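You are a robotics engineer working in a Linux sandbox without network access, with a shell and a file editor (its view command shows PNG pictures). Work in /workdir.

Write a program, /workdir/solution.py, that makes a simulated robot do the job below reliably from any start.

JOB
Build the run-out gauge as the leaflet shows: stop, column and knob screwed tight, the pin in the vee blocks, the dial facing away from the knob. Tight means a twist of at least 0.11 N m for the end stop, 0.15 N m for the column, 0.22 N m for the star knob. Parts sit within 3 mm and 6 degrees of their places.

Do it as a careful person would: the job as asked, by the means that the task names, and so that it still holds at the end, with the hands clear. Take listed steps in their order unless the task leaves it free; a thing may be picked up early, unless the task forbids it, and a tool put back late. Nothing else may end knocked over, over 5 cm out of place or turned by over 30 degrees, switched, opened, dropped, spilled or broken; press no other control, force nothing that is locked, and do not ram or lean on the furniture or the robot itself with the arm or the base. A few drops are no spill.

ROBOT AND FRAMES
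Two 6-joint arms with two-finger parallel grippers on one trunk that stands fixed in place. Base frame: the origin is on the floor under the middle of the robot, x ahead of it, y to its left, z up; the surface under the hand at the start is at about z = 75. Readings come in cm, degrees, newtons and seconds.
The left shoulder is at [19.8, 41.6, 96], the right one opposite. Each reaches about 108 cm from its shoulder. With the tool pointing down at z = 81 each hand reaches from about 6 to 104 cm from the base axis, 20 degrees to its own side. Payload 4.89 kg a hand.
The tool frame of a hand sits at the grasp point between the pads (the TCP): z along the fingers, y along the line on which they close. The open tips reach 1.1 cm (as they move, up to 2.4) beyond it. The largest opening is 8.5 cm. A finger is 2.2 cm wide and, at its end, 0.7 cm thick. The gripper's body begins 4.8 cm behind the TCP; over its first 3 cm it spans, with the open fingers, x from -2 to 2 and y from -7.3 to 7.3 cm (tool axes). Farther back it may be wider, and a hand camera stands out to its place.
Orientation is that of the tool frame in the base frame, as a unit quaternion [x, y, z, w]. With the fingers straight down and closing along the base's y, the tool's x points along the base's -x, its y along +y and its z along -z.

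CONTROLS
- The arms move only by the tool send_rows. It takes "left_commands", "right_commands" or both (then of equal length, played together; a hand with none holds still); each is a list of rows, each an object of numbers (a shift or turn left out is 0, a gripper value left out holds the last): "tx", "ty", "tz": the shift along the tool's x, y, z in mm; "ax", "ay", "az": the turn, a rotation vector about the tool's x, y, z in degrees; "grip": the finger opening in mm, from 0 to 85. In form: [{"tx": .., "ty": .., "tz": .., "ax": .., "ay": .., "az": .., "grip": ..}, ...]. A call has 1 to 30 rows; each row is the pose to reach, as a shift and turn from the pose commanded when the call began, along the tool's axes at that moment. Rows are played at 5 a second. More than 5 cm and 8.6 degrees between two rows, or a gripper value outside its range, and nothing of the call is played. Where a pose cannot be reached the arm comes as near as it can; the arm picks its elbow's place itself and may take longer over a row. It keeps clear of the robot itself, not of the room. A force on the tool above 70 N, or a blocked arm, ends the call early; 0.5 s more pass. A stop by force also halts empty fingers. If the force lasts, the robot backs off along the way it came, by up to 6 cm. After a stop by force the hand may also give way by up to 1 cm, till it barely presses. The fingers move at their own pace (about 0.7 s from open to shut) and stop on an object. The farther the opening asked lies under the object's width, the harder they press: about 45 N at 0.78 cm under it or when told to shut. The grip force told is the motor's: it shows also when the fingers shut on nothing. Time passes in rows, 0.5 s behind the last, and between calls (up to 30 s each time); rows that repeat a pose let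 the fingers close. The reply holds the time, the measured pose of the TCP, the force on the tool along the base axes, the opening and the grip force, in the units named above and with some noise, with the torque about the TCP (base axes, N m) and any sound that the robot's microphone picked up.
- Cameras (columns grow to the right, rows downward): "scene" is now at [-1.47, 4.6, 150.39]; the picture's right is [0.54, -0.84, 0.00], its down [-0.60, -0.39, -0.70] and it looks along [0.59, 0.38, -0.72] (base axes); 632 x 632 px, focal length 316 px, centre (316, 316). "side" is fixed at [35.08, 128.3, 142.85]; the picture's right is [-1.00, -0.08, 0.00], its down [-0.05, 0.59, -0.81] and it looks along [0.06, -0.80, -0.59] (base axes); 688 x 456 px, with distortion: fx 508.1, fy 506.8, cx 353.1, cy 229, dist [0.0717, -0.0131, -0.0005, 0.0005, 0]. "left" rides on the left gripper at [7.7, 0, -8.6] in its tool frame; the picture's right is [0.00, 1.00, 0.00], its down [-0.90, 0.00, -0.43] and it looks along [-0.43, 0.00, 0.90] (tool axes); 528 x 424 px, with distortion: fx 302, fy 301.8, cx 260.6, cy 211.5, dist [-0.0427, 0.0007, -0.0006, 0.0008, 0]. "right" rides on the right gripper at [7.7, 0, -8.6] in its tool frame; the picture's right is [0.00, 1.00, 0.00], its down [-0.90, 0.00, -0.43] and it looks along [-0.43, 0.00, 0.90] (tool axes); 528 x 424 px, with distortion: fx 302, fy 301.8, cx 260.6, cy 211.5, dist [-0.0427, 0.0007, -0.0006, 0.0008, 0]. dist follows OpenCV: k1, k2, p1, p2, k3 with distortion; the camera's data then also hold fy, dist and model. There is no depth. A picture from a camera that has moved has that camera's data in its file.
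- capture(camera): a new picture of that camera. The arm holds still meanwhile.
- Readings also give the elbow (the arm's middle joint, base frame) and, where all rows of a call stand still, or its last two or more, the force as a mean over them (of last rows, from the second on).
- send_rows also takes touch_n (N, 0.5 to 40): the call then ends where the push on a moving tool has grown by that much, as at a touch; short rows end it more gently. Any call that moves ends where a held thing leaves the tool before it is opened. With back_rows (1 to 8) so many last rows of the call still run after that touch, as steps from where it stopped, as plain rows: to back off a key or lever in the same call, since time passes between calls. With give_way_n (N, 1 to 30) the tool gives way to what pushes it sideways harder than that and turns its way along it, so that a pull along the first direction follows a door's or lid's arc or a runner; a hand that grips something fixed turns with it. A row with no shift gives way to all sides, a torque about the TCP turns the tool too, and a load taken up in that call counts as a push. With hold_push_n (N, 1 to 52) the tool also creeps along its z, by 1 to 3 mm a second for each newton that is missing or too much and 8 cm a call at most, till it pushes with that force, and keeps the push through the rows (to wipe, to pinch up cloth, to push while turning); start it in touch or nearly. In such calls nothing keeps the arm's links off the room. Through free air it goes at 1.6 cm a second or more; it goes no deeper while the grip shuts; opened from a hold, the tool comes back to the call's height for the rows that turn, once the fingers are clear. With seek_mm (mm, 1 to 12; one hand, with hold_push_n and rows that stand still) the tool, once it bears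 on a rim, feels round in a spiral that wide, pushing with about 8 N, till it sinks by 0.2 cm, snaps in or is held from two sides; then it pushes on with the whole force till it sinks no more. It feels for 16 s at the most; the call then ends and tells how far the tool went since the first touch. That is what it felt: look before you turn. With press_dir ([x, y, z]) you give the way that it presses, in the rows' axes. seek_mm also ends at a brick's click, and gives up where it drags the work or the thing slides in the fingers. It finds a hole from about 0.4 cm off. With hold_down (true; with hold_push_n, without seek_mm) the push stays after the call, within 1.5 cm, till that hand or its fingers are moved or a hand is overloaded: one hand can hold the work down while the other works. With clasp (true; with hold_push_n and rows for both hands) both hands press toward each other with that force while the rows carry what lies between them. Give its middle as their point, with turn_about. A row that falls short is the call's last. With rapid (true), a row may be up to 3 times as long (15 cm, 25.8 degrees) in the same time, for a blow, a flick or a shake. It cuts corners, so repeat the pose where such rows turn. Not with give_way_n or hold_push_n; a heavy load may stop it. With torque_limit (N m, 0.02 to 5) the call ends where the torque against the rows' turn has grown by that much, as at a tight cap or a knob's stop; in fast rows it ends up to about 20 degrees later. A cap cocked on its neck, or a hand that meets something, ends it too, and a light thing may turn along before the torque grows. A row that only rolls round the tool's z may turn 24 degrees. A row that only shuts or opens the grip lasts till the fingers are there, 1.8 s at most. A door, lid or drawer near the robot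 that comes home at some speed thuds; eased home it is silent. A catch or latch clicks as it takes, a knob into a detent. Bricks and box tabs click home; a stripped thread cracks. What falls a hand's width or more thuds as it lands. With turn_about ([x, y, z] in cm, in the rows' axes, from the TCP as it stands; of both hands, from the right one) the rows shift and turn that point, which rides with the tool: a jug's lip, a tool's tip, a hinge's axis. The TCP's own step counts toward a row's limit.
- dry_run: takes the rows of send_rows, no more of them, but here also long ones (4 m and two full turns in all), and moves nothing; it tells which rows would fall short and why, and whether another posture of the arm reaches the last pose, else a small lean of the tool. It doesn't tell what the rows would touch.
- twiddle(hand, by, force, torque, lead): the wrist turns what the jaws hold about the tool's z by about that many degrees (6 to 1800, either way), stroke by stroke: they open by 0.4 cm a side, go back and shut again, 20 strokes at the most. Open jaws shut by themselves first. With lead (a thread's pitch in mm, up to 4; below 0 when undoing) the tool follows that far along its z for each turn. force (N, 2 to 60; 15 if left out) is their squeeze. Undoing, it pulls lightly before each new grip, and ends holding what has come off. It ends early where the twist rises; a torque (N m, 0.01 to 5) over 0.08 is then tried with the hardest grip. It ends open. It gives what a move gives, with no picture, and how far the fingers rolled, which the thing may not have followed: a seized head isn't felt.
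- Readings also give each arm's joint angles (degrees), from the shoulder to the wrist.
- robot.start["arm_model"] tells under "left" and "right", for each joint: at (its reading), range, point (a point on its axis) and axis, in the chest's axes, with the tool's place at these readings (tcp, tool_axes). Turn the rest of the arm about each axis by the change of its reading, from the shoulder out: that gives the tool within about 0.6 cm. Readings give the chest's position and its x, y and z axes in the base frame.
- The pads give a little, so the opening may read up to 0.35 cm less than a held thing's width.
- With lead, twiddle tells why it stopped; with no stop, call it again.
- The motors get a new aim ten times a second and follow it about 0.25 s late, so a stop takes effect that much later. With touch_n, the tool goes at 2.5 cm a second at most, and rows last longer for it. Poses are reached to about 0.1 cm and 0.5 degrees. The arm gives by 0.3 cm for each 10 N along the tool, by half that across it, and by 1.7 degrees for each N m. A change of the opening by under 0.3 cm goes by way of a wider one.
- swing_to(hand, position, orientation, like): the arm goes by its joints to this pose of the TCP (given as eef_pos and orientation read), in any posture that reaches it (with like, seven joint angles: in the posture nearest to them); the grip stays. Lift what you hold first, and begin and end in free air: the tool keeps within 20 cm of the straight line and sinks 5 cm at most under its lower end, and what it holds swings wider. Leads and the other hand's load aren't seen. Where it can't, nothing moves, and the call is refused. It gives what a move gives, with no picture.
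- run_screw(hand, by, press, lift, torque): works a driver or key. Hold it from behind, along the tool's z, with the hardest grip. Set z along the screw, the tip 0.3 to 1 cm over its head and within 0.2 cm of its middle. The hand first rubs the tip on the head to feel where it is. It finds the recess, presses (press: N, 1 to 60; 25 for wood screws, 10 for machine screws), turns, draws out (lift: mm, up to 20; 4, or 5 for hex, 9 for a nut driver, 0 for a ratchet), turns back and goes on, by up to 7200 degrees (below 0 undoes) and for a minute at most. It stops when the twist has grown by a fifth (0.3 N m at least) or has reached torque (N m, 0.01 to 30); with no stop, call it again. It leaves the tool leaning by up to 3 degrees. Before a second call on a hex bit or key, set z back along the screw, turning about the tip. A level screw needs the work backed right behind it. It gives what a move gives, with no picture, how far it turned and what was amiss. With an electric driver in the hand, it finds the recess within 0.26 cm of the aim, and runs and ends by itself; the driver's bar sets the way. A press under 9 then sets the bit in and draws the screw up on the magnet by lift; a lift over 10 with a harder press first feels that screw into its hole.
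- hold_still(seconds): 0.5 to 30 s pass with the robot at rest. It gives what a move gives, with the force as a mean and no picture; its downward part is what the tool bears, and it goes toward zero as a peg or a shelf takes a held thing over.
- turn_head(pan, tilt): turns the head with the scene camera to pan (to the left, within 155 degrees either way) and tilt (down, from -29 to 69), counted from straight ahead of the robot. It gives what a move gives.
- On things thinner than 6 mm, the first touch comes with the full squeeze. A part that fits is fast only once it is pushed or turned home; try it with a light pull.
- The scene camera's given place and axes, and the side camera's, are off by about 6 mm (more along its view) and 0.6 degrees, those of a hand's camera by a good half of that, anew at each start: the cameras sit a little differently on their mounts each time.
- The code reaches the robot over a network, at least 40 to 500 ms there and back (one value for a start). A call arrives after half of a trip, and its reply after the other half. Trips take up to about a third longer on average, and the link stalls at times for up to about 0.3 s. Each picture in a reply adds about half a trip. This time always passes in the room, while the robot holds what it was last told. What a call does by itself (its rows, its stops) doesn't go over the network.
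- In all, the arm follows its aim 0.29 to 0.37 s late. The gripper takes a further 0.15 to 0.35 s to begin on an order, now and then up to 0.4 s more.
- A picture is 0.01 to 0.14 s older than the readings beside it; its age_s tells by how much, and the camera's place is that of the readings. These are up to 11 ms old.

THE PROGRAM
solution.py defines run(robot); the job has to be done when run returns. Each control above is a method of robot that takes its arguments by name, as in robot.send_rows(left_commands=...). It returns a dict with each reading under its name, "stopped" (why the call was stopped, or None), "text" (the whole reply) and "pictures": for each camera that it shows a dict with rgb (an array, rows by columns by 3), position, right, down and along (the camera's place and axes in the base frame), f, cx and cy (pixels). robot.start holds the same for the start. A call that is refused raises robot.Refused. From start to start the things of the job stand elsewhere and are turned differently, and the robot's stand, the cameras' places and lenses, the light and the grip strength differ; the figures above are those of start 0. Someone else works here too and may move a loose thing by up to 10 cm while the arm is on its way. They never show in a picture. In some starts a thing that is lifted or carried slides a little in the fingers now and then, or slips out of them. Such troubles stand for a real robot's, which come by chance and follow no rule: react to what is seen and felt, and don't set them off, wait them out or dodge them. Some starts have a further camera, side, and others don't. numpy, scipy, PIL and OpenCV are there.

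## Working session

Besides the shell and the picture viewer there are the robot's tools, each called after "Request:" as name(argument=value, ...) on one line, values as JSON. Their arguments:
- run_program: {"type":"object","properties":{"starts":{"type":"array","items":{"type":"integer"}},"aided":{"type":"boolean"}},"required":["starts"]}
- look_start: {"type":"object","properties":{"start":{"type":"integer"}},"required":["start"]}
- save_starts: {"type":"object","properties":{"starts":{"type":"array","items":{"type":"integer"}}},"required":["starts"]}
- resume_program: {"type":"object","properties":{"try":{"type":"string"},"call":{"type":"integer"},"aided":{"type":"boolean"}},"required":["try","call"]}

Start 0 reads:
t: 0.0
left_eef_pos: [20.77, 91.54, 105.19]
left_orientation: [0.0, 1.0, 0.0, 0.0]
left_ft_force: [-0.3, 1.1, -0.3]
left_moment: [0.03, 0.0, -0.02]
left_finger_gap: 8.51
left_gripper_force: 0.0
left_joint angles: [-88.4, 2.4, 0.0, 100.9, 103.4, 90.0, -88.4]
left_elbow: [6.45, 43.73, 138.48]
right_eef_pos: [56.06, 0.18, 106.38]
right_orientation: [0.0, 1.0, 0.0, 0.001]
right_ft_force: [0.0, 0.6, -0.7]
right_moment: [0.01, 0.03, -0.02]
right_finger_gap: 8.53
right_gripper_force: 0.1
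right_joint angles: [28.3, 20.9, 0.0, 76.6, 97.6, 90.0, 28.3]
right_elbow: [18.9, -34.12, 135.65]
chest position: [0.0, 0.01, 96.01]
chest axes: [[1.0, 0.0, 0.0], [0.0, 1.0, 0.0], [0.0, 0.0, 1.0]]
head pan, tilt: [32.8, 45.7]
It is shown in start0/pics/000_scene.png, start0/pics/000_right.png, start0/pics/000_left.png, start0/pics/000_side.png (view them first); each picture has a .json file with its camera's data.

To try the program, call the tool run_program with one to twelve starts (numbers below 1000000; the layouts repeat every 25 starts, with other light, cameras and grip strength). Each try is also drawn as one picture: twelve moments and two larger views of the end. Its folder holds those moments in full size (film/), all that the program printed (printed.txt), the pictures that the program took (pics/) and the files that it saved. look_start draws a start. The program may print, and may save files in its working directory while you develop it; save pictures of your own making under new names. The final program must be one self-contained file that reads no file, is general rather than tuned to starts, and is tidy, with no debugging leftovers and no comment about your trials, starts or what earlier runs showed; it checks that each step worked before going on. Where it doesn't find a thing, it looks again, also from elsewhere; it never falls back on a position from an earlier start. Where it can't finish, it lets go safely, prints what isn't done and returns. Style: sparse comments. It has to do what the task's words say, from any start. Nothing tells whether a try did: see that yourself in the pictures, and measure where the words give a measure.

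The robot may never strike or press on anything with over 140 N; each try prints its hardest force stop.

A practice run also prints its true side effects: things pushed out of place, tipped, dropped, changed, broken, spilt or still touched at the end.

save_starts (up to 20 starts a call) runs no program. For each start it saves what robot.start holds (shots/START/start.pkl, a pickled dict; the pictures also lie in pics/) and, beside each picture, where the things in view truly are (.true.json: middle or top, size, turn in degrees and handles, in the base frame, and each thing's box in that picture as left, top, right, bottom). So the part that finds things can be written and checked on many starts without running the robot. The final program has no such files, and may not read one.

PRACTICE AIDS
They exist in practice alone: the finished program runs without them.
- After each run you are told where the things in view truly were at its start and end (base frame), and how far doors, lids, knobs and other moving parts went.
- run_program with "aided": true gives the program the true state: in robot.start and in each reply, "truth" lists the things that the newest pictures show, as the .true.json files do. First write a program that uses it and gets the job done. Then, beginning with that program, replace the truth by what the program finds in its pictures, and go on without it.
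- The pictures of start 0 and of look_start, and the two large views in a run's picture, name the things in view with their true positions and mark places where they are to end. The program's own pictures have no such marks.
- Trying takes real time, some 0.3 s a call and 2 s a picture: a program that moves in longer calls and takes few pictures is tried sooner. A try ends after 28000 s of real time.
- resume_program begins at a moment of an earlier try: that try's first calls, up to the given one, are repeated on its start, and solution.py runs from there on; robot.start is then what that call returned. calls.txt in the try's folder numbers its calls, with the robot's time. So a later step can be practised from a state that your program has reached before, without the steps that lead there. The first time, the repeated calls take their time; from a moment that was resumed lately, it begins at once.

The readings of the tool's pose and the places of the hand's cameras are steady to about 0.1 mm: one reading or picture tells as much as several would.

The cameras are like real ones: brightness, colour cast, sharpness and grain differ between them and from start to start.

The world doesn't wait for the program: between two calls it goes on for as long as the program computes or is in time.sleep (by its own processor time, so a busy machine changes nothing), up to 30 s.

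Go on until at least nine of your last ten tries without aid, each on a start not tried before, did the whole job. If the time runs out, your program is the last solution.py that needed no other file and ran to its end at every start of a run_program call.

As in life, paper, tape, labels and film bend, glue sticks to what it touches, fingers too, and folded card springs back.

```bash
cd /workdir; ls -laR . | head -50; cat start0/pics/*.json
```

```text
.:
total 16
drwxr-xr-x  4 agent agent 4096 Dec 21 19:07 .
drwxr-xr-x 22 root  root  4096 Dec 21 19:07 ..
drwxr-xr-x  2 agent agent 4096 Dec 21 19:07 pics
drwxr-xr-x  3 agent agent 4096 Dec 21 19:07 start0

./pics:
total 8
drwxr-xr-x 2 agent agent 4096 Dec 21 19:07 .
drwxr-xr-x 4 agent agent 4096 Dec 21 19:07 ..

./start0:
total 12
drwxr-xr-x 3 agent agent 4096 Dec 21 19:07 .
drwxr-xr-x 4 agent agent 4096 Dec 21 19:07 ..
drwxr-xr-x 2 agent agent 4096 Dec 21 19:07 pics

./start0/pics:
total 1356
drwxr-xr-x 2 agent agent   4096 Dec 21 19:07 .
drwxr-xr-x 3 agent agent   4096 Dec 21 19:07 ..
-rw-r--r-- 1 agent agent    272 Jan  1  1970 000_left.json
-rw-r--r-- 1 agent agent 245165 Jan  1  1970 000_left.png
-rw-r--r-- 1 agent agent    273 Jan  1  1970 000_right.json
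-rw-r--r-- 1 agent agent 257049 Jan  1  1970 000_right.png
-rw-r--r-- 1 agent agent    194 Jan  1  1970 000_scene.json
-rw-r--r-- 1 agent agent 462474 Jan  1  1970 000_scene.png
-rw-r--r-- 1 agent agent    276 Jan  1  1970 000_side.json
-rw-r--r-- 1 agent agent 396604 Jan  1  1970 000_side.png
{"position": [13.12, 91.52, 113.82], "right": [0.0023, 1.0, -0.0003], "down": [0.903, -0.0019, 0.4297], "along": [0.4297, -0.0013, -0.903], "f": 302.0, "cx": 260.6, "cy": 211.5, "fy": 301.8, "dist": [-0.0427, 0.0007, -0.0006, 0.0008, 0], "model": "radial", "age_s": 0.115}{"position": [48.35, 0.15, 115.02], "right": [0.0019, 1.0, -0.0006], "down": [0.9026, -0.0014, 0.4305], "along": [0.4305, -0.0013, -0.9026], "f": 302.0, "cx": 260.6, "cy": 211.5, "fy": 301.8, "dist": [-0.0427, 0.0007, -0.0006, 0.0008, 0], "model": "radial", "age_s": 0.104}{"position": [-1.47, 4.6, 150.39], "right": [0.5423, -0.8402, 0.0], "down": [-0.6014, -0.3881, -0.6984], "along": [0.5868, 0.3787, -0.7158], "f": 315.6, "cx": 316.0, "cy": 316.0, "age_s": 0.119}{"position": [35.08, 128.3, 142.85], "right": [-0.9971, -0.0762, 0.0], "down": [-0.0452, 0.5905, -0.8058], "along": [0.0614, -0.8034, -0.5922], "f": 508.1, "cx": 353.1, "cy": 229.0, "fy": 506.8, "dist": [0.0717, -0.0131, -0.0005, 0.0005, 0], "model": "radial", "age_s": 0.097}
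```

View /workdir/start0/pics/000_scene.png

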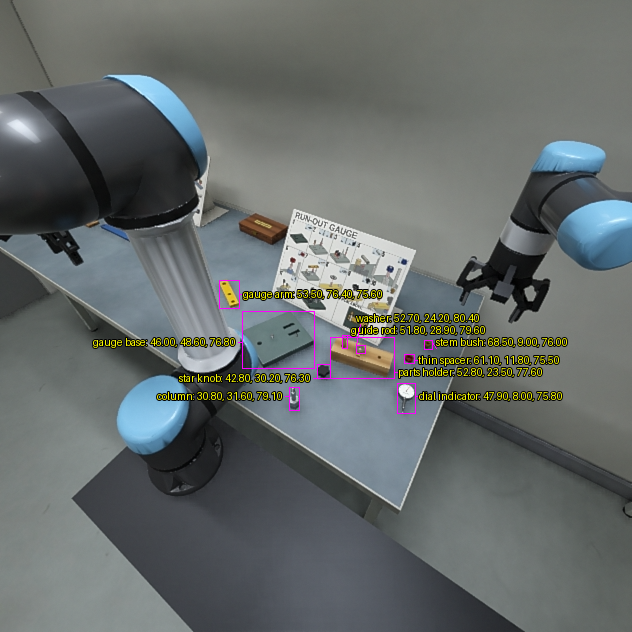

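View /workdir/start0/pics/000_right.png

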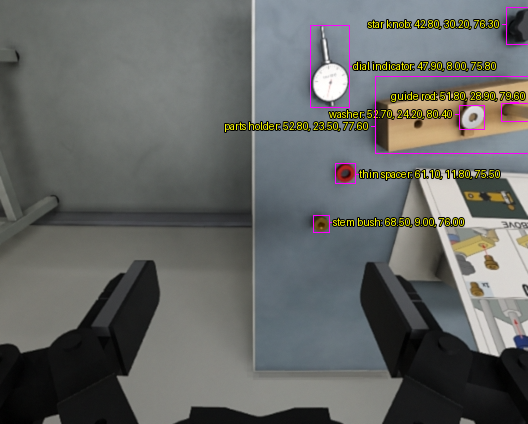

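View /workdir/start0/pics/000_left.png

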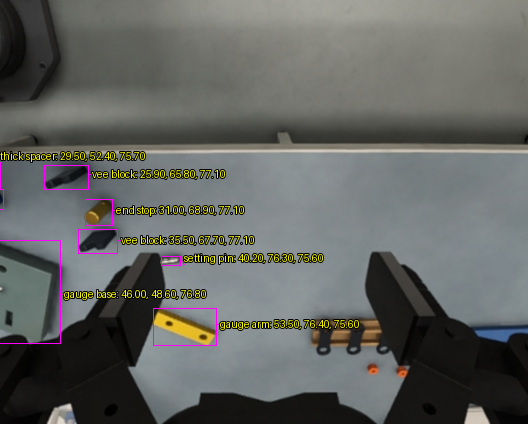

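View /workdir/start0/pics/000_side.png

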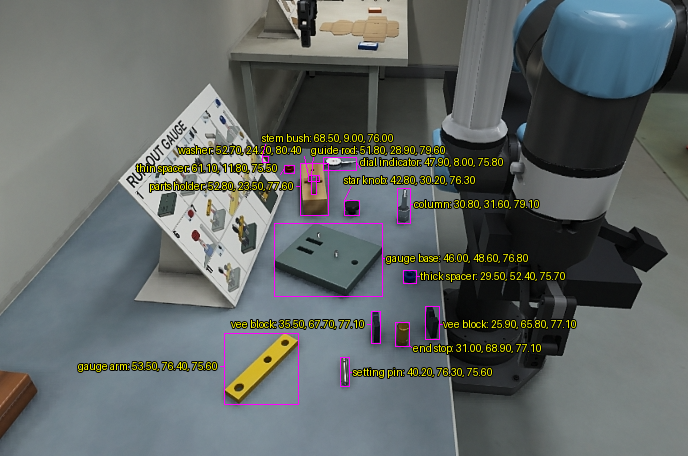

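Request:
save_starts(starts=[0,1,2,3,4,5,6,7,8,9,10,11,12])

```text
shots/0: start.pkl, pics/000_scene.true.json, pics/000_right.true.json, pics/000_left.true.json, pics/000_side.true.json
shots/1: start.pkl, pics/000_scene.true.json, pics/000_right.true.json, pics/000_left.true.json, pics/000_side.true.json
shots/2: start.pkl, pics/000_scene.true.json, pics/000_right.true.json, pics/000_left.true.json, pics/000_side.true.json
shots/3: start.pkl, pics/000_scene.true.json, pics/000_right.true.json, pics/000_left.true.json, pics/000_side.true.json
shots/4: start.pkl, pics/000_scene.true.json, pics/000_right.true.json, pics/000_left.true.json, pics/000_side.true.json
shots/5: start.pkl, pics/000_scene.true.json, pics/000_right.true.json, pics/000_left.true.json, pics/000_side.true.json
shots/6: start.pkl, pics/000_scene.true.json, pics/000_right.true.json, pics/000_left.true.json, pics/000_side.true.json
shots/7: start.pkl, pics/000_scene.true.json, pics/000_right.true.json, pics/000_left.true.json, pics/000_side.true.json
shots/8: start.pkl, pics/000_scene.true.json, pics/000_right.true.json, pics/000_left.true.json, pics/000_side.true.json
shots/9: start.pkl, pics/000_scene.true.json, pics/000_right.true.json, pics/000_left.true.json, pics/000_side.true.json
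shots/10: start.pkl, pics/000_scene.true.json, pics/000_right.true.json, pics/000_left.true.json, pics/000_side.true.json
shots/11: start.pkl, pics/000_scene.true.json, pics/000_right.true.json, pics/000_left.true.json, pics/000_side.true.json
shots/12: start.pkl, pics/000_scene.true.json, pics/000_right.true.json, pics/000_left.true.json, pics/000_side.true.json
```

```bash
cd /workdir; nproc; free -g; python3 -c "
import sys,numpy,scipy,cv2,PIL;print(sys.version,numpy.__version__,scipy.__version__,cv2.__version__,PIL.__version__)"; pip list 2>/dev/null; which gcc g++ cc
```

```text
2
               total        used        free      shared  buff/cache   available
Mem:               3           0           3           0           0           3
Swap:              0           0           0
3.13.15 (main, Aug  5 2026, 12:25:43) [GCC 15.3.0] 2.3.5 1.16.1 4.12.0 12.3.0which: no gcc in (/usr/local/sbin:/usr/local/bin:/usr/sbin:/usr/bin:/sbin:/bin)
which: no g++ in (/usr/local/sbin:/usr/local/bin:/usr/sbin:/usr/bin:/sbin:/bin)
which: no cc in (/usr/local/sbin:/usr/local/bin:/usr/sbin:/usr/bin:/sbin:/bin)
```

Request:
save_starts(starts=[13,14,15,16,17,18,19,20,21,22,23,24])

```text
shots/13: start.pkl, pics/000_scene.true.json, pics/000_right.true.json, pics/000_left.true.json, pics/000_side.true.json
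shots/14: start.pkl, pics/000_scene.true.json, pics/000_right.true.json, pics/000_left.true.json, pics/000_side.true.json
shots/15: start.pkl, pics/000_scene.true.json, pics/000_right.true.json, pics/000_left.true.json, pics/000_side.true.json
shots/16: start.pkl, pics/000_scene.true.json, pics/000_right.true.json, pics/000_left.true.json, pics/000_side.true.json
shots/17: start.pkl, pics/000_scene.true.json, pics/000_right.true.json, pics/000_left.true.json, pics/000_side.true.json
shots/18: start.pkl, pics/000_scene.true.json, pics/000_right.true.json, pics/000_left.true.json, pics/000_side.true.json
shots/19: start.pkl, pics/000_scene.true.json, pics/000_right.true.json, pics/000_left.true.json, pics/000_side.true.json
shots/20: start.pkl, pics/000_scene.true.json, pics/000_right.true.json, pics/000_left.true.json, pics/000_side.true.json
shots/21: start.pkl, pics/000_scene.true.json, pics/000_right.true.json, pics/000_left.true.json, pics/000_side.true.json
shots/22: start.pkl, pics/000_scene.true.json, pics/000_right.true.json, pics/000_left.true.json, pics/000_side.true.json
shots/23: start.pkl, pics/000_scene.true.json, pics/000_right.true.json, pics/000_left.true.json, pics/000_side.true.json
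shots/24: start.pkl, pics/000_scene.true.json, pics/000_right.true.json, pics/000_left.true.json, pics/000_side.true.json
```

```bash
cd /workdir; ls shots/0 shots/0/pics; cat shots/0/pics/000_side.true.json; echo; python3 -c "
import pickle
s=pickle.load(open('shots/0/start.pkl','rb'))
for k,v in s.items():
    if k=='pictures':
        for c,p in v.items(): print(c,{a:(b if a!='rgb' else b.shape) for a,b in p.items()})
    else: print(repr(k),v)
"
```

```text
shots/0:
pics
start.pkl

shots/0/pics:
000_left.json
000_left.png
000_left.true.json
000_right.json
000_right.png
000_right.true.json
000_scene.json
000_scene.png
000_scene.true.json
000_side.json
000_side.png
000_side.true.json
{"time_s": 0.0, "things": [{"name": "gauge base", "centre": [46.0, 48.6, 76.8], "size": [15.0, 17.0, 3.7], "yaw": 65.0, "tilt": 0, "foot_top_z": [75.0, 78.7], "box": [274, 223, 382, 296]}, {"name": "vee block", "centre": [35.5, 67.7, 77.1], "size": [1.0, 3.6, 4.2], "yaw": 8.0, "tilt": 0, "foot_top_z": [75.0, 79.2], "box": [371, 311, 380, 343]}, {"name": "vee block", "centre": [25.9, 65.8, 77.1], "size": [1.0, 3.6, 4.2], "yaw": 16.0, "tilt": 0, "foot_top_z": [75.0, 79.2], "box": [425, 306, 439, 339]}, {"name": "setting pin", "centre": [40.2, 76.3, 75.6], "size": [1.2, 1.2, 4.8], "yaw": 8.0, "tilt": 90, "foot_top_z": [75.0, 76.2], "box": [340, 357, 349, 386]}, {"name": "guide rod", "centre": [51.8, 28.9, 79.6], "size": [1.2, 1.2, 8.5], "yaw": -79.0, "tilt": 0, "foot_top_z": [75.4, 83.9], "box": [311, 175, 316, 194]}, {"name": "thick spacer", "centre": [29.5, 52.4, 75.7], "size": [2.5, 2.4, 1.4], "yaw": 40.0, "tilt": 0, "foot_top_z": [75.0, 76.4], "box": [403, 270, 416, 283]}, {"name": "thin spacer", "centre": [61.1, 11.8, 75.5], "size": [2.5, 2.4, 1.0], "yaw": -73.0, "tilt": 0, "foot_top_z":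 [75.0, 76.0], "box": [284, 165, 294, 173]}, {"name": "gauge arm", "centre": [53.5, 76.4, 75.6], "size": [3.0, 14.0, 1.2], "yaw": 150.0, "tilt": 0, "foot_top_z": [75.0, 76.2], "box": [224, 333, 298, 404]}, {"name": "washer", "centre": [52.7, 24.2, 80.4], "size": [2.6, 2.5, 0.4], "yaw": -79.0, "tilt": 0, "foot_top_z": [80.2, 80.6], "box": [308, 175, 319, 181]}, {"name": "stem bush", "centre": [68.5, 9.0, 76.0], "size": [2.2, 2.2, 2.0], "yaw": 22.0, "tilt": 0, "foot_top_z": [75.0, 77.0], "box": [262, 156, 268, 162]}, {"name": "dial indicator", "centre": [47.9, 8.0, 75.8], "size": [4.4, 1.6, 9.1], "yaw": -77.0, "tilt": 90, "foot_top_z": [75.0, 76.6], "box": [323, 157, 356, 170]}, {"name": "end stop", "centre": [31.0, 68.9, 77.1], "size": [2.0, 2.0, 4.2], "yaw": 72.0, "tilt": 0, "foot_top_z": [75.0, 79.2], "box": [395, 322, 409, 346]}, {"name": "column", "centre": [30.8, 31.6, 79.1], "size": [2.4, 2.8, 8.3], "yaw": 16.0, "tilt": 0, "foot_top_z": [75.0, 83.3], "box": [397, 188, 410, 223]}, {"name": "star knob", "centre": [42.8, 30.2, 76.3], "size": [3.6, 3.6, 2.7], "yaw": -166.0, "tilt": 0, "foot_top_z": [75.0, 77.7], "box": [344, 200, 359, 215]}, {"name": "parts holder", "centre": [52.8, 23.5, 77.6], "size": [17.0, 5.6, 5.2], "yaw": -79.0, "tilt": 0, "foot_top_z": [75.0, 80.2], "box": [300, 163, 328, 215]}]}
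'stopped' None
'text' t: 0.0
left_eef_pos: [20.77, 91.54, 105.19]
left_orientation: [0.0, 1.0, 0.0, 0.0]
left_ft_force: [-0.3, 1.1, -0.3]
left_moment: [0.03, 0.0, -0.02]
left_finger_gap: 8.51
left_gripper_force: 0.0
left_joint angles: [-88.4, 2.4, 0.0, 100.9, 103.4, 90.0, -88.4]
left_elbow: [6.45, 43.73, 138.48]
right_eef_pos: [56.06, 0.18, 106.38]
right_orientation: [0.0, 1.0, 0.0, 0.001]
right_ft_force: [0.0, 0.6, -0.7]
right_moment: [0.01, 0.03, -0.02]
right_finger_gap: 8.53
right_gripper_force: 0.1
right_joint angles: [28.3, 20.9, 0.0, 76.6, 97.6, 90.0, 28.3]
right_elbow: [18.9, -34.12, 135.65]
chest position: [0.0, 0.01, 96.01]
chest axes: [[1.0, 0.0, 0.0], [0.0, 1.0, 0.0], [0.0, 0.0, 1.0]]
head pan, tilt: [32.8, 45.7]
't' 0.0
'left_eef_pos' [20.77, 91.54, 105.19]
'left_orientation' [0.0, 1.0, 0.0, 0.0]
'left_ft_force' [-0.3, 1.1, -0.3]
'left_moment' [0.03, 0.0, -0.02]
'left_finger_gap' 8.51
'left_gripper_force' 0.0
'left_joint angles' [-88.4, 2.4, 0.0, 100.9, 103.4, 90.0, -88.4]
'left_elbow' [6.45, 43.73, 138.48]
'right_eef_pos' [56.06, 0.18, 106.38]
'right_orientation' [0.0, 1.0, 0.0, 0.001]
'right_ft_force' [0.0, 0.6, -0.7]
'right_moment' [0.01, 0.03, -0.02]
'right_finger_gap' 8.53
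'right_gripper_force' 0.1
'right_joint angles' [28.3, 20.9, 0.0, 76.6, 97.6, 90.0, 28.3]
'right_elbow' [18.9, -34.12, 135.65]
'chest position' [0.0, 0.01, 96.01]
'chest axes' [[1.0, 0.0, 0.0], [0.0, 1.0, 0.0], [0.0, 0.0, 1.0]]
'head pan, tilt' [32.8, 45.7]
scene {'position': array([ -1.47,   4.6 , 150.39]), 'right': array([ 0.5423, -0.8402,  0.    ]), 'down': array([-0.6014, -0.3881, -0.6984]), 'along': array([ 0.5868,  0.3787, -0.7158]), 'f': 315.6, 'cx': 316.0, 'cy': 316.0, 'age_s': 0.119, 'rgb': (632, 632, 3)}
right {'position': array([ 48.35,   0.15, 115.02]), 'right': array([ 1.9e-03,  1.0e+00, -6.0e-04]), 'down': array([ 0.9026, -0.0014,  0.4305]), 'along': array([ 0.4305, -0.0013, -0.9026]), 'f': 302.0, 'cx': 260.6, 'cy': 211.5, 'fy': 301.8, 'dist': array([-0.0427,  0.0007, -0.0006,  0.0008,  0.    ]), 'model': 'radial', 'age_s': 0.104, 'rgb': (424, 528, 3)}
left {'position': array([ 13.12,  91.52, 113.82]), 'right': array([ 2.3e-03,  1.0e+00, -3.0e-04]), 'down': array([ 0.903 , -0.0019,  0.4297]), 'along': array([ 0.4297, -0.0013, -0.903 ]), 'f': 302.0, 'cx': 260.6, 'cy': 211.5, 'fy': 301.8, 'dist': array([-0.0427,  0.0007, -0.0006,  0.0008,  0.    ]), 'model': 'radial', 'age_s': 0.115, 'rgb': (424, 528, 3)}
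side {'position': array([ 35.08, 128.3 , 142.85]), 'right': array([-0.9971, -0.0762,  0.    ]), 'down': array([-0.0452,  0.5905, -0.8058]), 'along': array([ 0.0614, -0.8034, -0.5922]), 'f': 508.1, 'cx': 353.1, 'cy': 229.0, 'fy': 506.8, 'dist': array([ 0.0717, -0.0131, -0.0005,  0.0005,  0.    ]), 'model': 'radial', 'age_s': 0.097, 'rgb': (456, 688, 3)}
'arm_model' {'left': {'at': [-88.42, 2.43, 0.0, 100.93, 103.36, 90.0, -88.43], 'range': [[-170.0, 170.0], [-95.0, 112.0], [0.0, 0.0], [2.0, 164.0], [-66.0, 273.0], [-170.0, 170.0], [-175.0, 175.0]], 'point': [[6.0, 42.0, 0.0], [19.8, 41.62, 0.0], [19.8, 41.62, 0.0], [6.75, 43.78, 42.46], [7.8, 81.91, 33.41], [20.5, 81.56, 33.4], [20.77, 91.55, 23.41]], 'axis': [[0.0, 0.0, -1.0], [-0.9996, 0.0275, 0.0], [0.0, 0.0, 0.0], [-0.9996, 0.0275, 0.0], [0.9996, -0.0275, 0.0], [0.0275, 0.9996, 0.0001], [0.0, -0.0001, 1.0]], 'slides': [False, False, False, False, False, False, False], 'tcp': [20.77, 91.55, 9.2], 'tool_axes': [[-1.0, 0.0001, 0.0], [0.0001, 1.0, 0.0001], [0.0, 0.0001, -1.0]]}, 'right': {'at': [28.31, 20.95, 0.0, 76.58, 97.57, 90.01, 28.29], 'range': [[-170.0, 170.0], [-95.0, 112.0], [0.0, 0.0], [2.0, 164.0], [-66.0, 273.0], [-170.0, 170.0], [-175.0, 175.0]], 'point': [[6.0, -42.0, 0.0], [-0.54, -29.85, 0.0], [-0.54, -29.85, 0.0], [19.04, -34.18, 39.69], [53.26, -15.75, 34.56], [47.24, -4.57, 34.56], [56.05, 0.18, 24.57]], 'axis': [[0.0, 0.0, 1.0], [-0.4742, 0.8804, 0.0], [0.0, 0.0, 0.0], [-0.4742, 0.8804, 0.0], [0.4742, -0.8804, 0.0], [-0.8804, -0.4742, -0.0009], [0.0009, 0.0002, -1.0]], 'slides': [False, False, False, False, False, False, False], 'tcp': [56.06, 0.18, 10.37], 'tool_axes': [[-1.0, -0.0003, -0.0009], [-0.0003, 1.0, 0.0002], [0.0009, 0.0002, -1.0]]}}
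```

```bash
cd /workdir; cat > tools_truth.py <<'E'
import json,glob,pickle
def truth(s):
    out=[]
    for f in sorted(glob.glob(f'/workdir/shots/{s}/pics/*.true.json')):
        for t in json.load(open(f))['things']:
            if not any(o['name']==t['name'] and o['centre']==t['centre'] for o in out): out.append(t)
    return out
E
python3 -c "
from tools_truth import *
for s in range(25):
    st=pickle.load(open(f'shots/{s}/start.pkl','rb'))
    print('==',s,st['left_eef_pos'],st['right_eef_pos'],st['head pan, tilt'],st['chest position'],list(st['pictures']))
    if s<7:
      for t in sorted(truth(s),key=lambda t:t['name']): print('  ',t['name'],t['centre'],t['size'],t['yaw'],t['tilt'],t['foot_top_z'],{k:v for k,v in t.items() if k not in('name','centre','size','yaw','tilt','foot_top_z','box')})
"
python3 -c "
from PIL import Image
W=Image.new('RGB',(632*3,632*2))
for i in range(6): W.paste(Image.open(f'shots/{i+1}/pics/000_scene.png'),(632*(i%3),632*(i//3)))
W.save('pics/m.png')"
```

```text
== 0 [20.77, 91.54, 105.19] [56.06, 0.18, 106.38] [32.8, 45.7] [0.0, 0.01, 96.01] ['scene', 'right', 'left', 'side']
   column [30.8, 31.6, 79.1] [2.4, 2.8, 8.3] 16.0 0 [75.0, 83.3] {}
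   dial indicator [47.9, 8.0, 75.8] [4.4, 1.6, 9.1] -77.0 90 [75.0, 76.6] {}
   end stop [31.0, 68.9, 77.1] [2.0, 2.0, 4.2] 72.0 0 [75.0, 79.2] {}
   gauge arm [53.5, 76.4, 75.6] [3.0, 14.0, 1.2] 150.0 0 [75.0, 76.2] {}
   gauge base [46.0, 48.6, 76.8] [15.0, 17.0, 3.7] 65.0 0 [75.0, 78.7] {}
   guide rod [51.8, 28.9, 79.6] [1.2, 1.2, 8.5] -79.0 0 [75.4, 83.9] {}
   parts holder [52.8, 23.5, 77.6] [17.0, 5.6, 5.2] -79.0 0 [75.0, 80.2] {}
   setting pin [40.2, 76.3, 75.6] [1.2, 1.2, 4.8] 8.0 90 [75.0, 76.2] {}
   star knob [42.8, 30.2, 76.3] [3.6, 3.6, 2.7] -166.0 0 [75.0, 77.7] {}
   stem bush [68.5, 9.0, 76.0] [2.2, 2.2, 2.0] 22.0 0 [75.0, 77.0] {}
   thick spacer [29.5, 52.4, 75.7] [2.5, 2.4, 1.4] 40.0 0 [75.0, 76.4] {}
   thin spacer [61.1, 11.8, 75.5] [2.5, 2.4, 1.0] -73.0 0 [75.0, 76.0] {}
   vee block [35.5, 67.7, 77.1] [1.0, 3.6, 4.2] 8.0 0 [75.0, 79.2] {}
   vee block [25.9, 65.8, 77.1] [1.0, 3.6, 4.2] 16.0 0 [75.0, 79.2] {}
   washer [52.7, 24.2, 80.4] [2.6, 2.5, 0.4] -79.0 0 [80.2, 80.6] {}
== 1 [43.15, 50.45, 104.28] [47.13, 5.4, 101.31] [30.5, 53.8] [-0.0, 0.0, 95.99] ['scene', 'right', 'left', 'side']
   column [55.4, 34.0, 79.1] [2.4, 2.8, 8.3] -35.0 0 [75.0, 83.3] {}
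   dial indicator [42.2, 9.7, 75.8] [4.4, 1.6, 9.1] 81.0 90 [75.0, 76.6] {}
   end stop [33.6, 51.3, 77.1] [2.0, 2.0, 4.2] 111.0 0 [75.0, 79.2] {}
   gauge arm [62.9, 55.8, 75.6] [3.0, 14.0, 1.2] 56.0 0 [75.0, 76.2] {}
   gauge base [39.7, 34.5, 76.8] [15.0, 17.0, 3.7] -115.0 0 [75.0, 78.7] {}
   guide rod [54.6, 15.3, 79.6] [1.2, 1.2, 8.5] -93.0 0 [75.4, 83.9] {}
   leaflet [72.1, 27.7, 88.3] [42.0, 19.3, 26.5] -91.0 0 [75.0, 101.5] {}
   parts holder [54.4, 9.8, 77.6] [17.0, 5.6, 5.2] -93.0 0 [75.0, 80.2] {}
   setting pin [43.6, 71.6, 75.6] [1.2, 1.2, 4.8] -34.0 90 [75.0, 76.2] {}
   star knob [30.3, 12.9, 76.3] [3.6, 3.6, 2.7] -134.0 0 [75.0, 77.7] {}
   stem bush [57.4, 22.2, 76.0] [2.2, 2.2, 2.0] 36.0 0 [75.0, 77.0] {}
   thick spacer [31.9, 18.6, 75.7] [2.5, 2.4, 1.4] -5.0 0 [75.0, 76.4] {}
   thin spacer [61.1, -0.2, 75.5] [2.5, 2.4, 1.0] 11.0 0 [75.0, 76.0] {}
   vee block [48.6, 68.1, 77.1] [1.0, 3.6, 4.2] 31.0 0 [75.0, 79.2] {}
   vee block [36.8, 66.7, 77.1] [1.0, 3.6, 4.2] 24.0 0 [75.0, 79.2] {}
   washer [54.4, 10.5, 80.4] [2.6, 2.5, 0.4] -93.0 0 [80.2, 80.6] {}
== 2 [55.01, 36.86, 104.59] [54.73, -12.06, 103.84] [4.8, 43.9] [0.0, 0.01, 96.01] ['scene', 'right', 'left', 'side']
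   column [60.4, 22.2, 79.1] [2.4, 2.8, 8.3] -31.0 0 [75.0, 83.3] {}
   dial indicator [61.4, -2.2, 75.8] [4.4, 1.6, 9.1] -90.0 90 [75.0, 76.6] {}
   end stop [61.1, 30.1, 77.1] [2.0, 2.0, 4.2] -58.0 0 [75.0, 79.2] {}
   gauge arm [91.6, 21.2, 75.6] [3.0, 14.0, 1.2] 92.0 0 [75.0, 76.2] {}
   gauge base [75.0, 9.2, 76.8] [15.0, 17.0, 3.7] 65.0 0 [75.0, 78.7] {}
   guide rod [55.8, -15.0, 79.6] [1.2, 1.2, 8.5] -124.0 0 [75.4, 83.9] {}
   leaflet [92.8, -10.8, 88.3] [42.0, 19.3, 26.5] -122.0 0 [75.0, 101.5] {}
   parts holder [52.7, -19.6, 77.6] [17.0, 5.6, 5.2] -124.0 0 [75.0, 80.2] {}
   setting pin [82.8, 29.9, 75.6] [1.2, 1.2, 4.8] -63.0 90 [75.0, 76.2] {}
   star knob [64.8, -11.3, 76.3] [3.6, 3.6, 2.7] -59.0 0 [75.0, 77.7] {}
   stem bush [59.0, 6.2, 76.0] [2.2, 2.2, 2.0] 32.0 0 [75.0, 77.0] {}
   thick spacer [49.3, 3.3, 75.7] [2.5, 2.4, 1.4] 60.0 0 [75.0, 76.4] {}
   thin spacer [39.7, 7.1, 75.5] [2.5, 2.4, 1.0] -100.0 0 [75.0, 76.0] {}
   vee block [68.7, 25.3, 77.1] [1.0, 3.6, 4.2] -64.0 0 [75.0, 79.2] {}
   vee block [78.3, 38.1, 77.1] [1.0, 3.6, 4.2] -20.0 0 [75.0, 79.2] {}
   washer [53.1, -19.0, 80.4] [2.6, 2.5, 0.4] -124.0 0 [80.2, 80.6] {}
== 3 [60.27, 23.25, 106.94] [56.07, -22.74, 108.63] [-5.6, 53.3] [-0.01, -0.01, 95.99] ['scene', 'right', 'left', 'side']
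   column [61.0, 3.8, 79.1] [2.4, 2.8, 8.3] 104.0 0 [75.0, 83.3] {}
   dial indicator [66.8, -13.3, 75.8] [4.4, 1.6, 9.1] 74.0 90 [75.0, 76.6] {}
   end stop [102.6, 6.5, 77.1] [2.0, 2.0, 4.2] -151.0 0 [75.0, 79.2] {}
   gauge arm [98.9, 10.5, 75.6] [3.0, 14.0, 1.2] -45.0 0 [75.0, 76.2] {}
   gauge base [77.5, -2.0, 76.8] [15.0, 17.0, 3.7] 127.0 0 [75.0, 78.7] {}
   guide rod [69.1, -26.8, 79.6] [1.2, 1.2, 8.5] -126.0 0 [75.4, 83.9] {}
   parts holder [65.8, -31.2, 77.6] [17.0, 5.6, 5.2] -126.0 0 [75.0, 80.2] {}
   setting pin [86.5, 16.3, 75.6] [1.2, 1.2, 4.8] -68.0 90 [75.0, 76.2] {}
   star knob [54.3, -10.0, 76.3] [3.6, 3.6, 2.7] 110.0 0 [75.0, 77.7] {}
   stem bush [40.8, -18.8, 76.0] [2.2, 2.2, 2.0] 99.0 0 [75.0, 77.0] {}
   thick spacer [60.9, -5.5, 75.7] [2.5, 2.4, 1.4] 125.0 0 [75.0, 76.4] {}
   thin spacer [53.7, -22.1, 75.5] [2.5, 2.4, 1.0] -38.0 0 [75.0, 76.0] {}
   vee block [73.1, 14.2, 77.1] [1.0, 3.6, 4.2] -71.0 0 [75.0, 79.2] {}
   vee block [80.4, 16.9, 77.1] [1.0, 3.6, 4.2] -27.0 0 [75.0, 79.2] {}
   washer [66.3, -30.6, 80.4] [2.6, 2.5, 0.4] -126.0 0 [80.2, 80.6] {}
== 4 [20.59, 92.7, 104.55] [56.03, 0.48, 108.57] [34.8, 46.7] [-0.01, 0.01, 95.99] ['scene', 'right', 'left', 'side']
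   column [47.8, 64.1, 79.1] [2.4, 2.8, 8.3] 12.0 0 [75.0, 83.3] {}
   dial indicator [29.7, 18.5, 75.8] [4.4, 1.6, 9.1] 118.0 90 [75.0, 76.6] {}
   end stop [26.3, 57.1, 77.1] [2.0, 2.0, 4.2] 155.0 0 [75.0, 79.2] {}
   gauge arm [59.3, 75.8, 75.6] [3.0, 14.0, 1.2] -119.0 0 [75.0, 76.2] {}
   gauge base [39.7, 46.4, 76.8] [15.0, 17.0, 3.7] -95.0 0 [75.0, 78.7] {}
   guide rod [45.2, 25.5, 79.6] [1.2, 1.2, 8.5] -85.0 0 [75.4, 83.9] {}
   outer plate [51.0, 107.4, 77.0] [7.6, 2.5, 0.4] 0.0 0 [76.8, 77.2] {}
   parts holder [45.6, 20.1, 77.6] [17.0, 5.6, 5.2] -85.0 0 [75.0, 80.2] {}
   setting pin [45.3, 75.2, 75.6] [1.2, 1.2, 4.8] -16.0 90 [75.0, 76.2] {}
   star knob [26.0, 47.4, 76.3] [3.6, 3.6, 2.7] 17.0 0 [75.0, 77.7] {}
   stem bush [55.5, 27.9, 76.0] [2.2, 2.2, 2.0] -77.0 0 [75.0, 77.0] {}
   thick spacer [28.6, 26.5, 75.7] [2.5, 2.4, 1.4] 72.0 0 [75.0, 76.4] {}
   thin spacer [60.9, 24.8, 75.5] [2.5, 2.4, 1.0] -33.0 0 [75.0, 76.0] {}
   vee block [35.7, 78.7, 77.1] [1.0, 3.6, 4.2] 9.0 0 [75.0, 79.2] {}
   vee block [23.5, 75.8, 77.1] [1.0, 3.6, 4.2] 0.0 0 [75.0, 79.2] {}
   washer [45.6, 20.7, 80.4] [2.6, 2.5, 0.4] -85.0 0 [80.2, 80.6] {}
== 5 [64.07, 31.71, 100.34] [54.42, -13.43, 109.8] [0.4, 54.8] [0.0, 0.0, 96.0] ['scene', 'right', 'left', 'side']
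   column [36.7, 19.8, 79.1] [2.4, 2.8, 8.3] 88.0 0 [75.0, 83.3] {}
   dial indicator [45.9, -18.7, 75.8] [4.4, 1.6, 9.1] -8.0 90 [75.0, 76.6] {}
   end stop [36.4, 6.2, 77.1] [2.0, 2.0, 4.2] 112.0 0 [75.0, 79.2] {}
   gauge arm [64.1, 36.7, 75.6] [3.0, 14.0, 1.2] 165.0 0 [75.0, 76.2] {}
   gauge base [58.6, 8.3, 76.8] [15.0, 17.0, 3.7] -51.0 0 [75.0, 78.7] {}
   guide rod [58.7, -19.8, 79.6] [1.2, 1.2, 8.5] -59.0 0 [75.4, 83.9] {}
   outer plate [66.0, 57.4, 77.0] [7.6, 2.5, 0.4] 0.0 0 [76.8, 77.2] {}
   parts holder [61.5, -24.6, 77.6] [17.0, 5.6, 5.2] -59.0 0 [75.0, 80.2] {}
   setting pin [52.4, 27.9, 75.6] [1.2, 1.2, 4.8] 22.0 90 [75.0, 76.2] {}
   star knob [45.4, -30.1, 76.3] [3.6, 3.6, 2.7] 129.0 0 [75.0, 77.7] {}
   stem bush [41.8, 2.7, 76.0] [2.2, 2.2, 2.0] 128.0 0 [75.0, 77.0] {}
   thick spacer [55.1, -6.9, 75.7] [2.5, 2.4, 1.4] -60.0 0 [75.0, 76.4] {}
   thin spacer [36.9, -23.5, 75.5] [2.5, 2.4, 1.0] 10.0 0 [75.0, 76.0] {}
   vee block [47.8, 24.5, 77.1] [1.0, 3.6, 4.2] 2.0 0 [75.0, 79.2] {}
   vee block [42.2, 17.4, 77.1] [1.0, 3.6, 4.2] -21.0 0 [75.0, 79.2] {}
   washer [61.1, -24.0, 80.4] [2.6, 2.5, 0.4] -59.0 0 [80.2, 80.6] {}
== 6 [56.95, 22.42, 104.75] [64.78, -34.38, 101.47] [-4.9, 49.8] [-0.01, 0.0, 96.0] ['scene', 'right', 'left', 'side']
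   column [97.7, 19.2, 79.1] [2.4, 2.8, 8.3] -111.0 0 [75.0, 83.3] {}
   dial indicator [40.3, -22.1, 75.8] [4.4, 1.6, 9.1] -49.0 90 [75.0, 76.6] {}
   end stop [62.2, 9.3, 77.1] [2.0, 2.0, 4.2] -175.0 0 [75.0, 79.2] {}
   gauge arm [76.4, 25.0, 75.6] [3.0, 14.0, 1.2] 135.0 0 [75.0, 76.2] {}
   gauge base [70.2, -9.4, 76.8] [15.0, 17.0, 3.7] -141.0 0 [75.0, 78.7] {}
   guide rod [51.6, -25.7, 79.6] [1.2, 1.2, 8.5] -125.0 0 [75.4, 83.9] {}
   leaflet [95.0, -17.5, 88.3] [42.0, 19.3, 26.5] -131.0 0 [75.0, 101.5] {}
   parts holder [48.4, -30.2, 77.6] [17.0, 5.6, 5.2] -125.0 0 [75.0, 80.2] {}
   setting pin [90.6, 8.0, 75.6] [1.2, 1.2, 4.8] -84.0 90 [75.0, 76.2] {}
   star knob [69.3, 10.2, 76.3] [3.6, 3.6, 2.7] 24.0 0 [75.0, 77.7] {}
   stem bush [64.4, -27.6, 76.0] [2.2, 2.2, 2.0] 18.0 0 [75.0, 77.0] {}
   thick spacer [41.1, -5.0, 75.7] [2.5, 2.4, 1.4] -102.0 0 [75.0, 76.4] {}
   thin spacer [57.1, -18.7, 75.5] [2.5, 2.4, 1.0] 132.0 0 [75.0, 76.0] {}
   vee block [82.2, 19.5, 77.1] [1.0, 3.6, 4.2] -83.0 0 [75.0, 79.2] {}
   vee block [79.8, 12.7, 77.1] [1.0, 3.6, 4.2] -37.0 0 [75.0, 79.2] {}
   washer [48.8, -29.6, 80.4] [2.6, 2.5, 0.4] -125.0 0 [80.2, 80.6] {}
== 7 [39.19, 44.71, 107.27] [38.49, 4.99, 109.17] [40.9, 53.6] [0.01, 0.01, 96.0] ['scene', 'right', 'left', 'side']
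== 8 [31.39, 78.63, 101.44] [47.39, 1.99, 110.51] [32.5, 50.7] [-0.0, -0.0, 96.01] ['scene', 'right', 'left', 'side']
== 9 [50.83, 36.77, 110.03] [60.0, -16.54, 102.53] [4.4, 56.1] [-0.02, -0.01, 96.0] ['scene', 'right', 'left', 'side']
== 10 [39.56, 47.59, 107.24] [47.44, 0.36, 110.32] [27.2, 51.4] [0.01, 0.01, 96.0] ['scene', 'right', 'left', 'side']
== 11 [55.55, 7.48, 104.21] [60.71, -49.11, 101.08] [-3.0, 51.9] [-0.01, 0.01, 96.02] ['scene', 'right', 'left', 'side']
== 12 [34.91, 90.1, 100.01] [55.88, 3.82, 106.65] [30.4, 58.0] [0.04, 0.0, 96.0] ['scene', 'right', 'left', 'side']
== 13 [61.68, 19.76, 104.41] [67.78, -36.75, 100.14] [-3.4, 50.1] [0.01, -0.0, 96.0] ['scene', 'right', 'left', 'side']
== 14 [61.17, 32.88, 107.38] [56.99, -29.93, 101.84] [0.9, 45.0] [0.0, -0.01, 96.01] ['scene', 'right', 'left', 'side']
== 15 [20.68, 92.23, 108.2] [56.06, 0.83, 100.3] [44.5, 58.5] [-0.01, -0.01, 96.0] ['scene', 'right', 'left', 'side']
== 16 [37.58, 47.65, 100.57] [46.61, 8.71, 104.01] [34.1, 55.2] [-0.0, -0.02, 96.0] ['scene', 'right', 'left', 'side']
== 17 [60.84, 28.53, 103.39] [62.53, -25.79, 110.35] [2.3, 47.4] [-0.01, -0.02, 95.98] ['scene', 'right', 'left', 'side']
== 18 [61.49, 15.34, 99.44] [65.11, -33.35, 106.6] [-18.9, 43.5] [0.0, 0.01, 95.99] ['scene', 'right', 'left', 'side']
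== 19 [52.63, 19.22, 106.15] [65.69, -44.62, 102.8] [-7.5, 51.1] [-0.01, 0.01, 96.0] ['scene', 'right', 'left', 'side']
== 20 [54.54, 12.91, 110.3] [59.22, -38.06, 108.99] [-10.0, 57.0] [-0.0, -0.01, 96.01] ['scene', 'right', 'left', 'side']
== 21 [50.87, 23.52, 108.97] [50.88, -23.49, 107.72] [2.8, 50.0] [0.01, 0.02, 96.0] ['scene', 'right', 'left', 'side']
== 22 [37.34, 52.81, 109.19] [56.07, 0.53, 109.59] [26.9, 52.4] [-0.0, -0.01, 96.0] ['scene', 'right', 'left', 'side']
== 23 [31.07, 78.29, 108.73] [46.74, 7.85, 101.82] [36.7, 56.1] [0.0, -0.0, 96.0] ['scene', 'right', 'left', 'side']
== 24 [47.24, 4.37, 110.4] [52.8, -38.87, 99.99] [-12.3, 47.6] [0.01, 0.01, 95.99] ['scene', 'right', 'left', 'side']
```

View /workdir/pics/m.png

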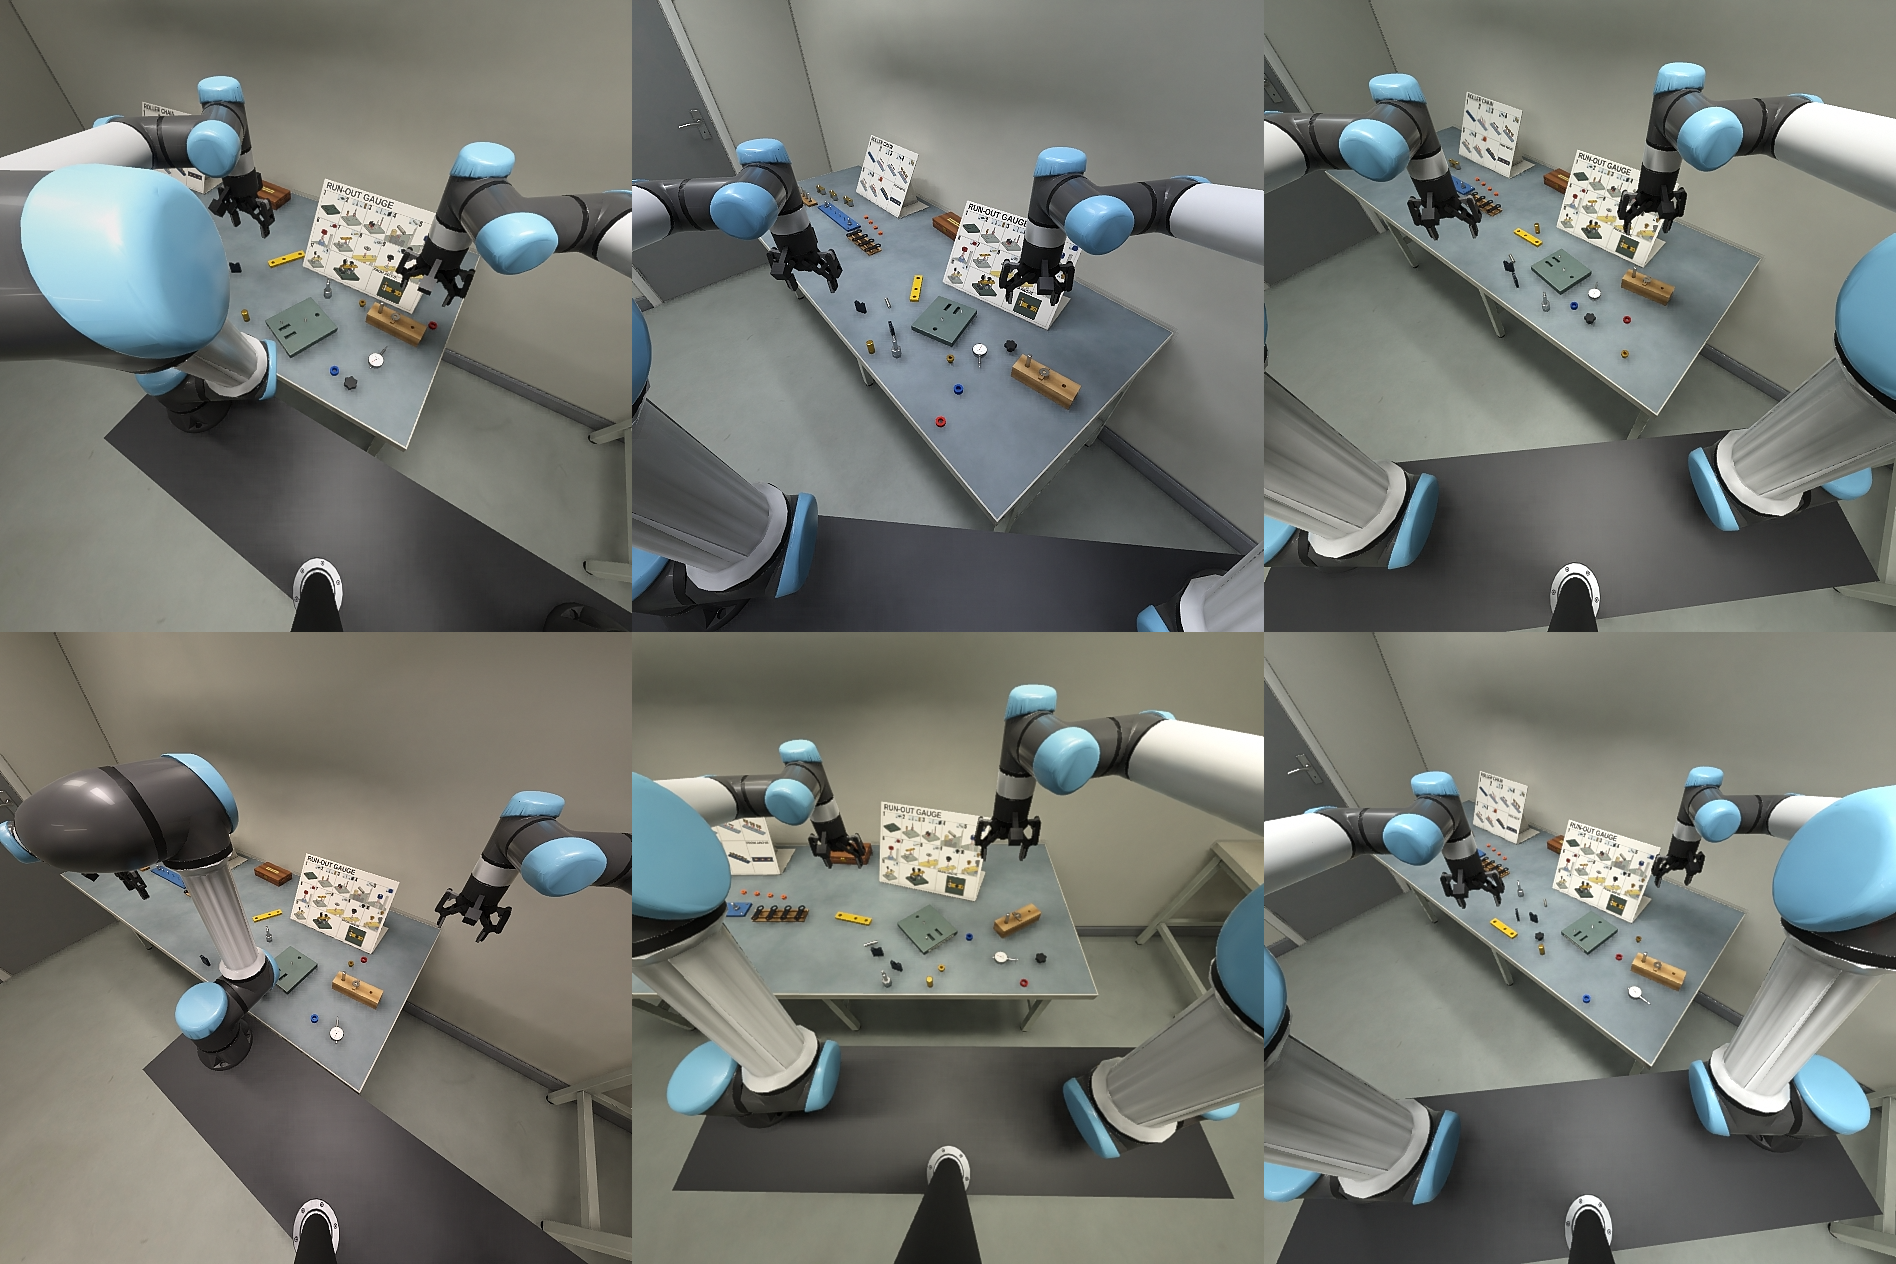

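```bash
cd /workdir; cat > plot_layouts.py <<'E'
from tools_truth import *
import numpy as np, cv2
col={'gauge base':(80,120,60),'vee block':(0,0,0),'setting pin':(150,150,150),'guide rod':(255,0,255),'thick spacer':(255,0,0),'thin spacer':(0,0,255),'gauge arm':(0,200,230),'washer':(200,200,0),'stem bush':(0,120,160),'dial indicator':(200,100,200),'end stop':(0,160,255),'column':(100,100,100),'star knob':(50,0,80),'parts holder':(80,150,200),'leaflet':(200,200,200)}
S=3.0
W=np.full((5*360,5*400,3),255,np.uint8)
for s in range(25):
    T=truth(s)
    ox,oy=(s%5)*400,(s//5)*360
    P=lambda x,y:(int(ox+260-y*2.4),int(oy+330-x*2.4))
    cv2.rectangle(W,(ox,oy),(ox+400,oy+360),(0,0,0))
    cv2.putText(W,str(s),(ox+5,oy+20),0,.7,(0,0,0))
    for y in(42,-42): cv2.circle(W,P(6,y),18,(255,150,0),2)
    for t in T:
        c=col.get(t['name'],(0,255,0))
        sx,sy,sz=t['size']
        if t['tilt']==90: sy=sz
        a=np.radians(t['yaw']);R=np.array([[np.cos(a),-np.sin(a)],[np.sin(a),np.cos(a)]])
        pts=[P(*(np.array(t['centre'][:2])+R@np.array([i*sx/2,j*sy/2]))) for i,j in((1,1),(1,-1),(-1,-1),(-1,1))]
        cv2.fillPoly(W,[np.array(pts)],c)
    names=[t['name'] for t in T]
    print(s,[n for n in col if n not in names],[n for n in names if n not in col],names.count('vee block'), set((t['name'],t['tilt']) for t in T if t['tilt']), set(t['foot_top_z'][0] for t in T))
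cv2.imwrite('pics/layouts.png',W)
E
python3 plot_layouts.py
```

```text
0 ['leaflet'] [] 2 {('setting pin', 90), ('dial indicator', 90)} {80.2, 75.4, 75.0}
1 [] [] 2 {('setting pin', 90), ('dial indicator', 90)} {80.2, 75.4, 75.0}
2 [] [] 2 {('setting pin', 90), ('dial indicator', 90)} {80.2, 75.4, 75.0}
3 ['leaflet'] [] 2 {('setting pin', 90), ('dial indicator', 90)} {80.2, 75.4, 75.0}
4 ['leaflet'] ['outer plate'] 2 {('setting pin', 90), ('dial indicator', 90)} {80.2, 75.4, 75.0, 76.8}
5 ['leaflet'] ['outer plate'] 2 {('setting pin', 90), ('dial indicator', 90)} {80.2, 75.4, 75.0, 76.8}
6 [] [] 2 {('setting pin', 90), ('dial indicator', 90)} {80.2, 75.4, 75.0}
7 [] [] 2 {('setting pin', 90), ('dial indicator', 90)} {80.2, 75.4, 75.0}
8 ['leaflet'] ['outer plate'] 2 {('setting pin', 90), ('dial indicator', 90)} {75.3, 75.4, 75.0, 76.8, 80.2}
9 [] [] 2 {('setting pin', 90), ('dial indicator', 90)} {80.2, 75.4, 75.0}
10 ['leaflet'] [] 2 {('setting pin', 90), ('dial indicator', 90)} {80.2, 75.4, 75.0}
11 [] [] 2 {('setting pin', 90), ('dial indicator', 90)} {80.2, 75.4, 75.0}
12 ['leaflet'] ['outer plate'] 2 {('setting pin', 90), ('dial indicator', 90)} {80.2, 75.4, 75.0, 76.8}
13 [] [] 2 {('setting pin', 90), ('dial indicator', 90)} {80.2, 75.4, 75.0}
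14 ['leaflet'] [] 2 {('setting pin', 90), ('dial indicator', 90)} {80.2, 75.4, 75.0}
15 [] [] 2 {('setting pin', 90), ('dial indicator', 90)} {80.2, 75.4, 75.0}
16 ['leaflet'] [] 2 {('setting pin', 90), ('dial indicator', 90)} {80.2, 75.4, 75.0}
17 [] [] 2 {('setting pin', 90), ('dial indicator', 90)} {80.2, 75.4, 75.0}
18 [] [] 2 {('setting pin', 90), ('dial indicator', 90)} {80.2, 75.4, 75.0}
19 [] [] 2 {('setting pin', 90), ('dial indicator', 90)} {80.2, 75.4, 75.0}
20 [] [] 2 {('setting pin', 90), ('dial indicator', 90)} {80.2, 75.4, 75.0}
21 ['leaflet'] [] 2 {('setting pin', 90), ('dial indicator', 90)} {80.2, 75.4, 75.0}
22 ['leaflet'] [] 2 {('setting pin', 90), ('dial indicator', 90)} {80.2, 75.4, 75.0}
23 [] [] 2 {('setting pin', 90), ('dial indicator', 90)} {80.2, 75.4, 75.0}
24 ['leaflet'] [] 2 {('setting pin', 90), ('dial indicator', 90)} {80.2, 75.4, 75.0}
```

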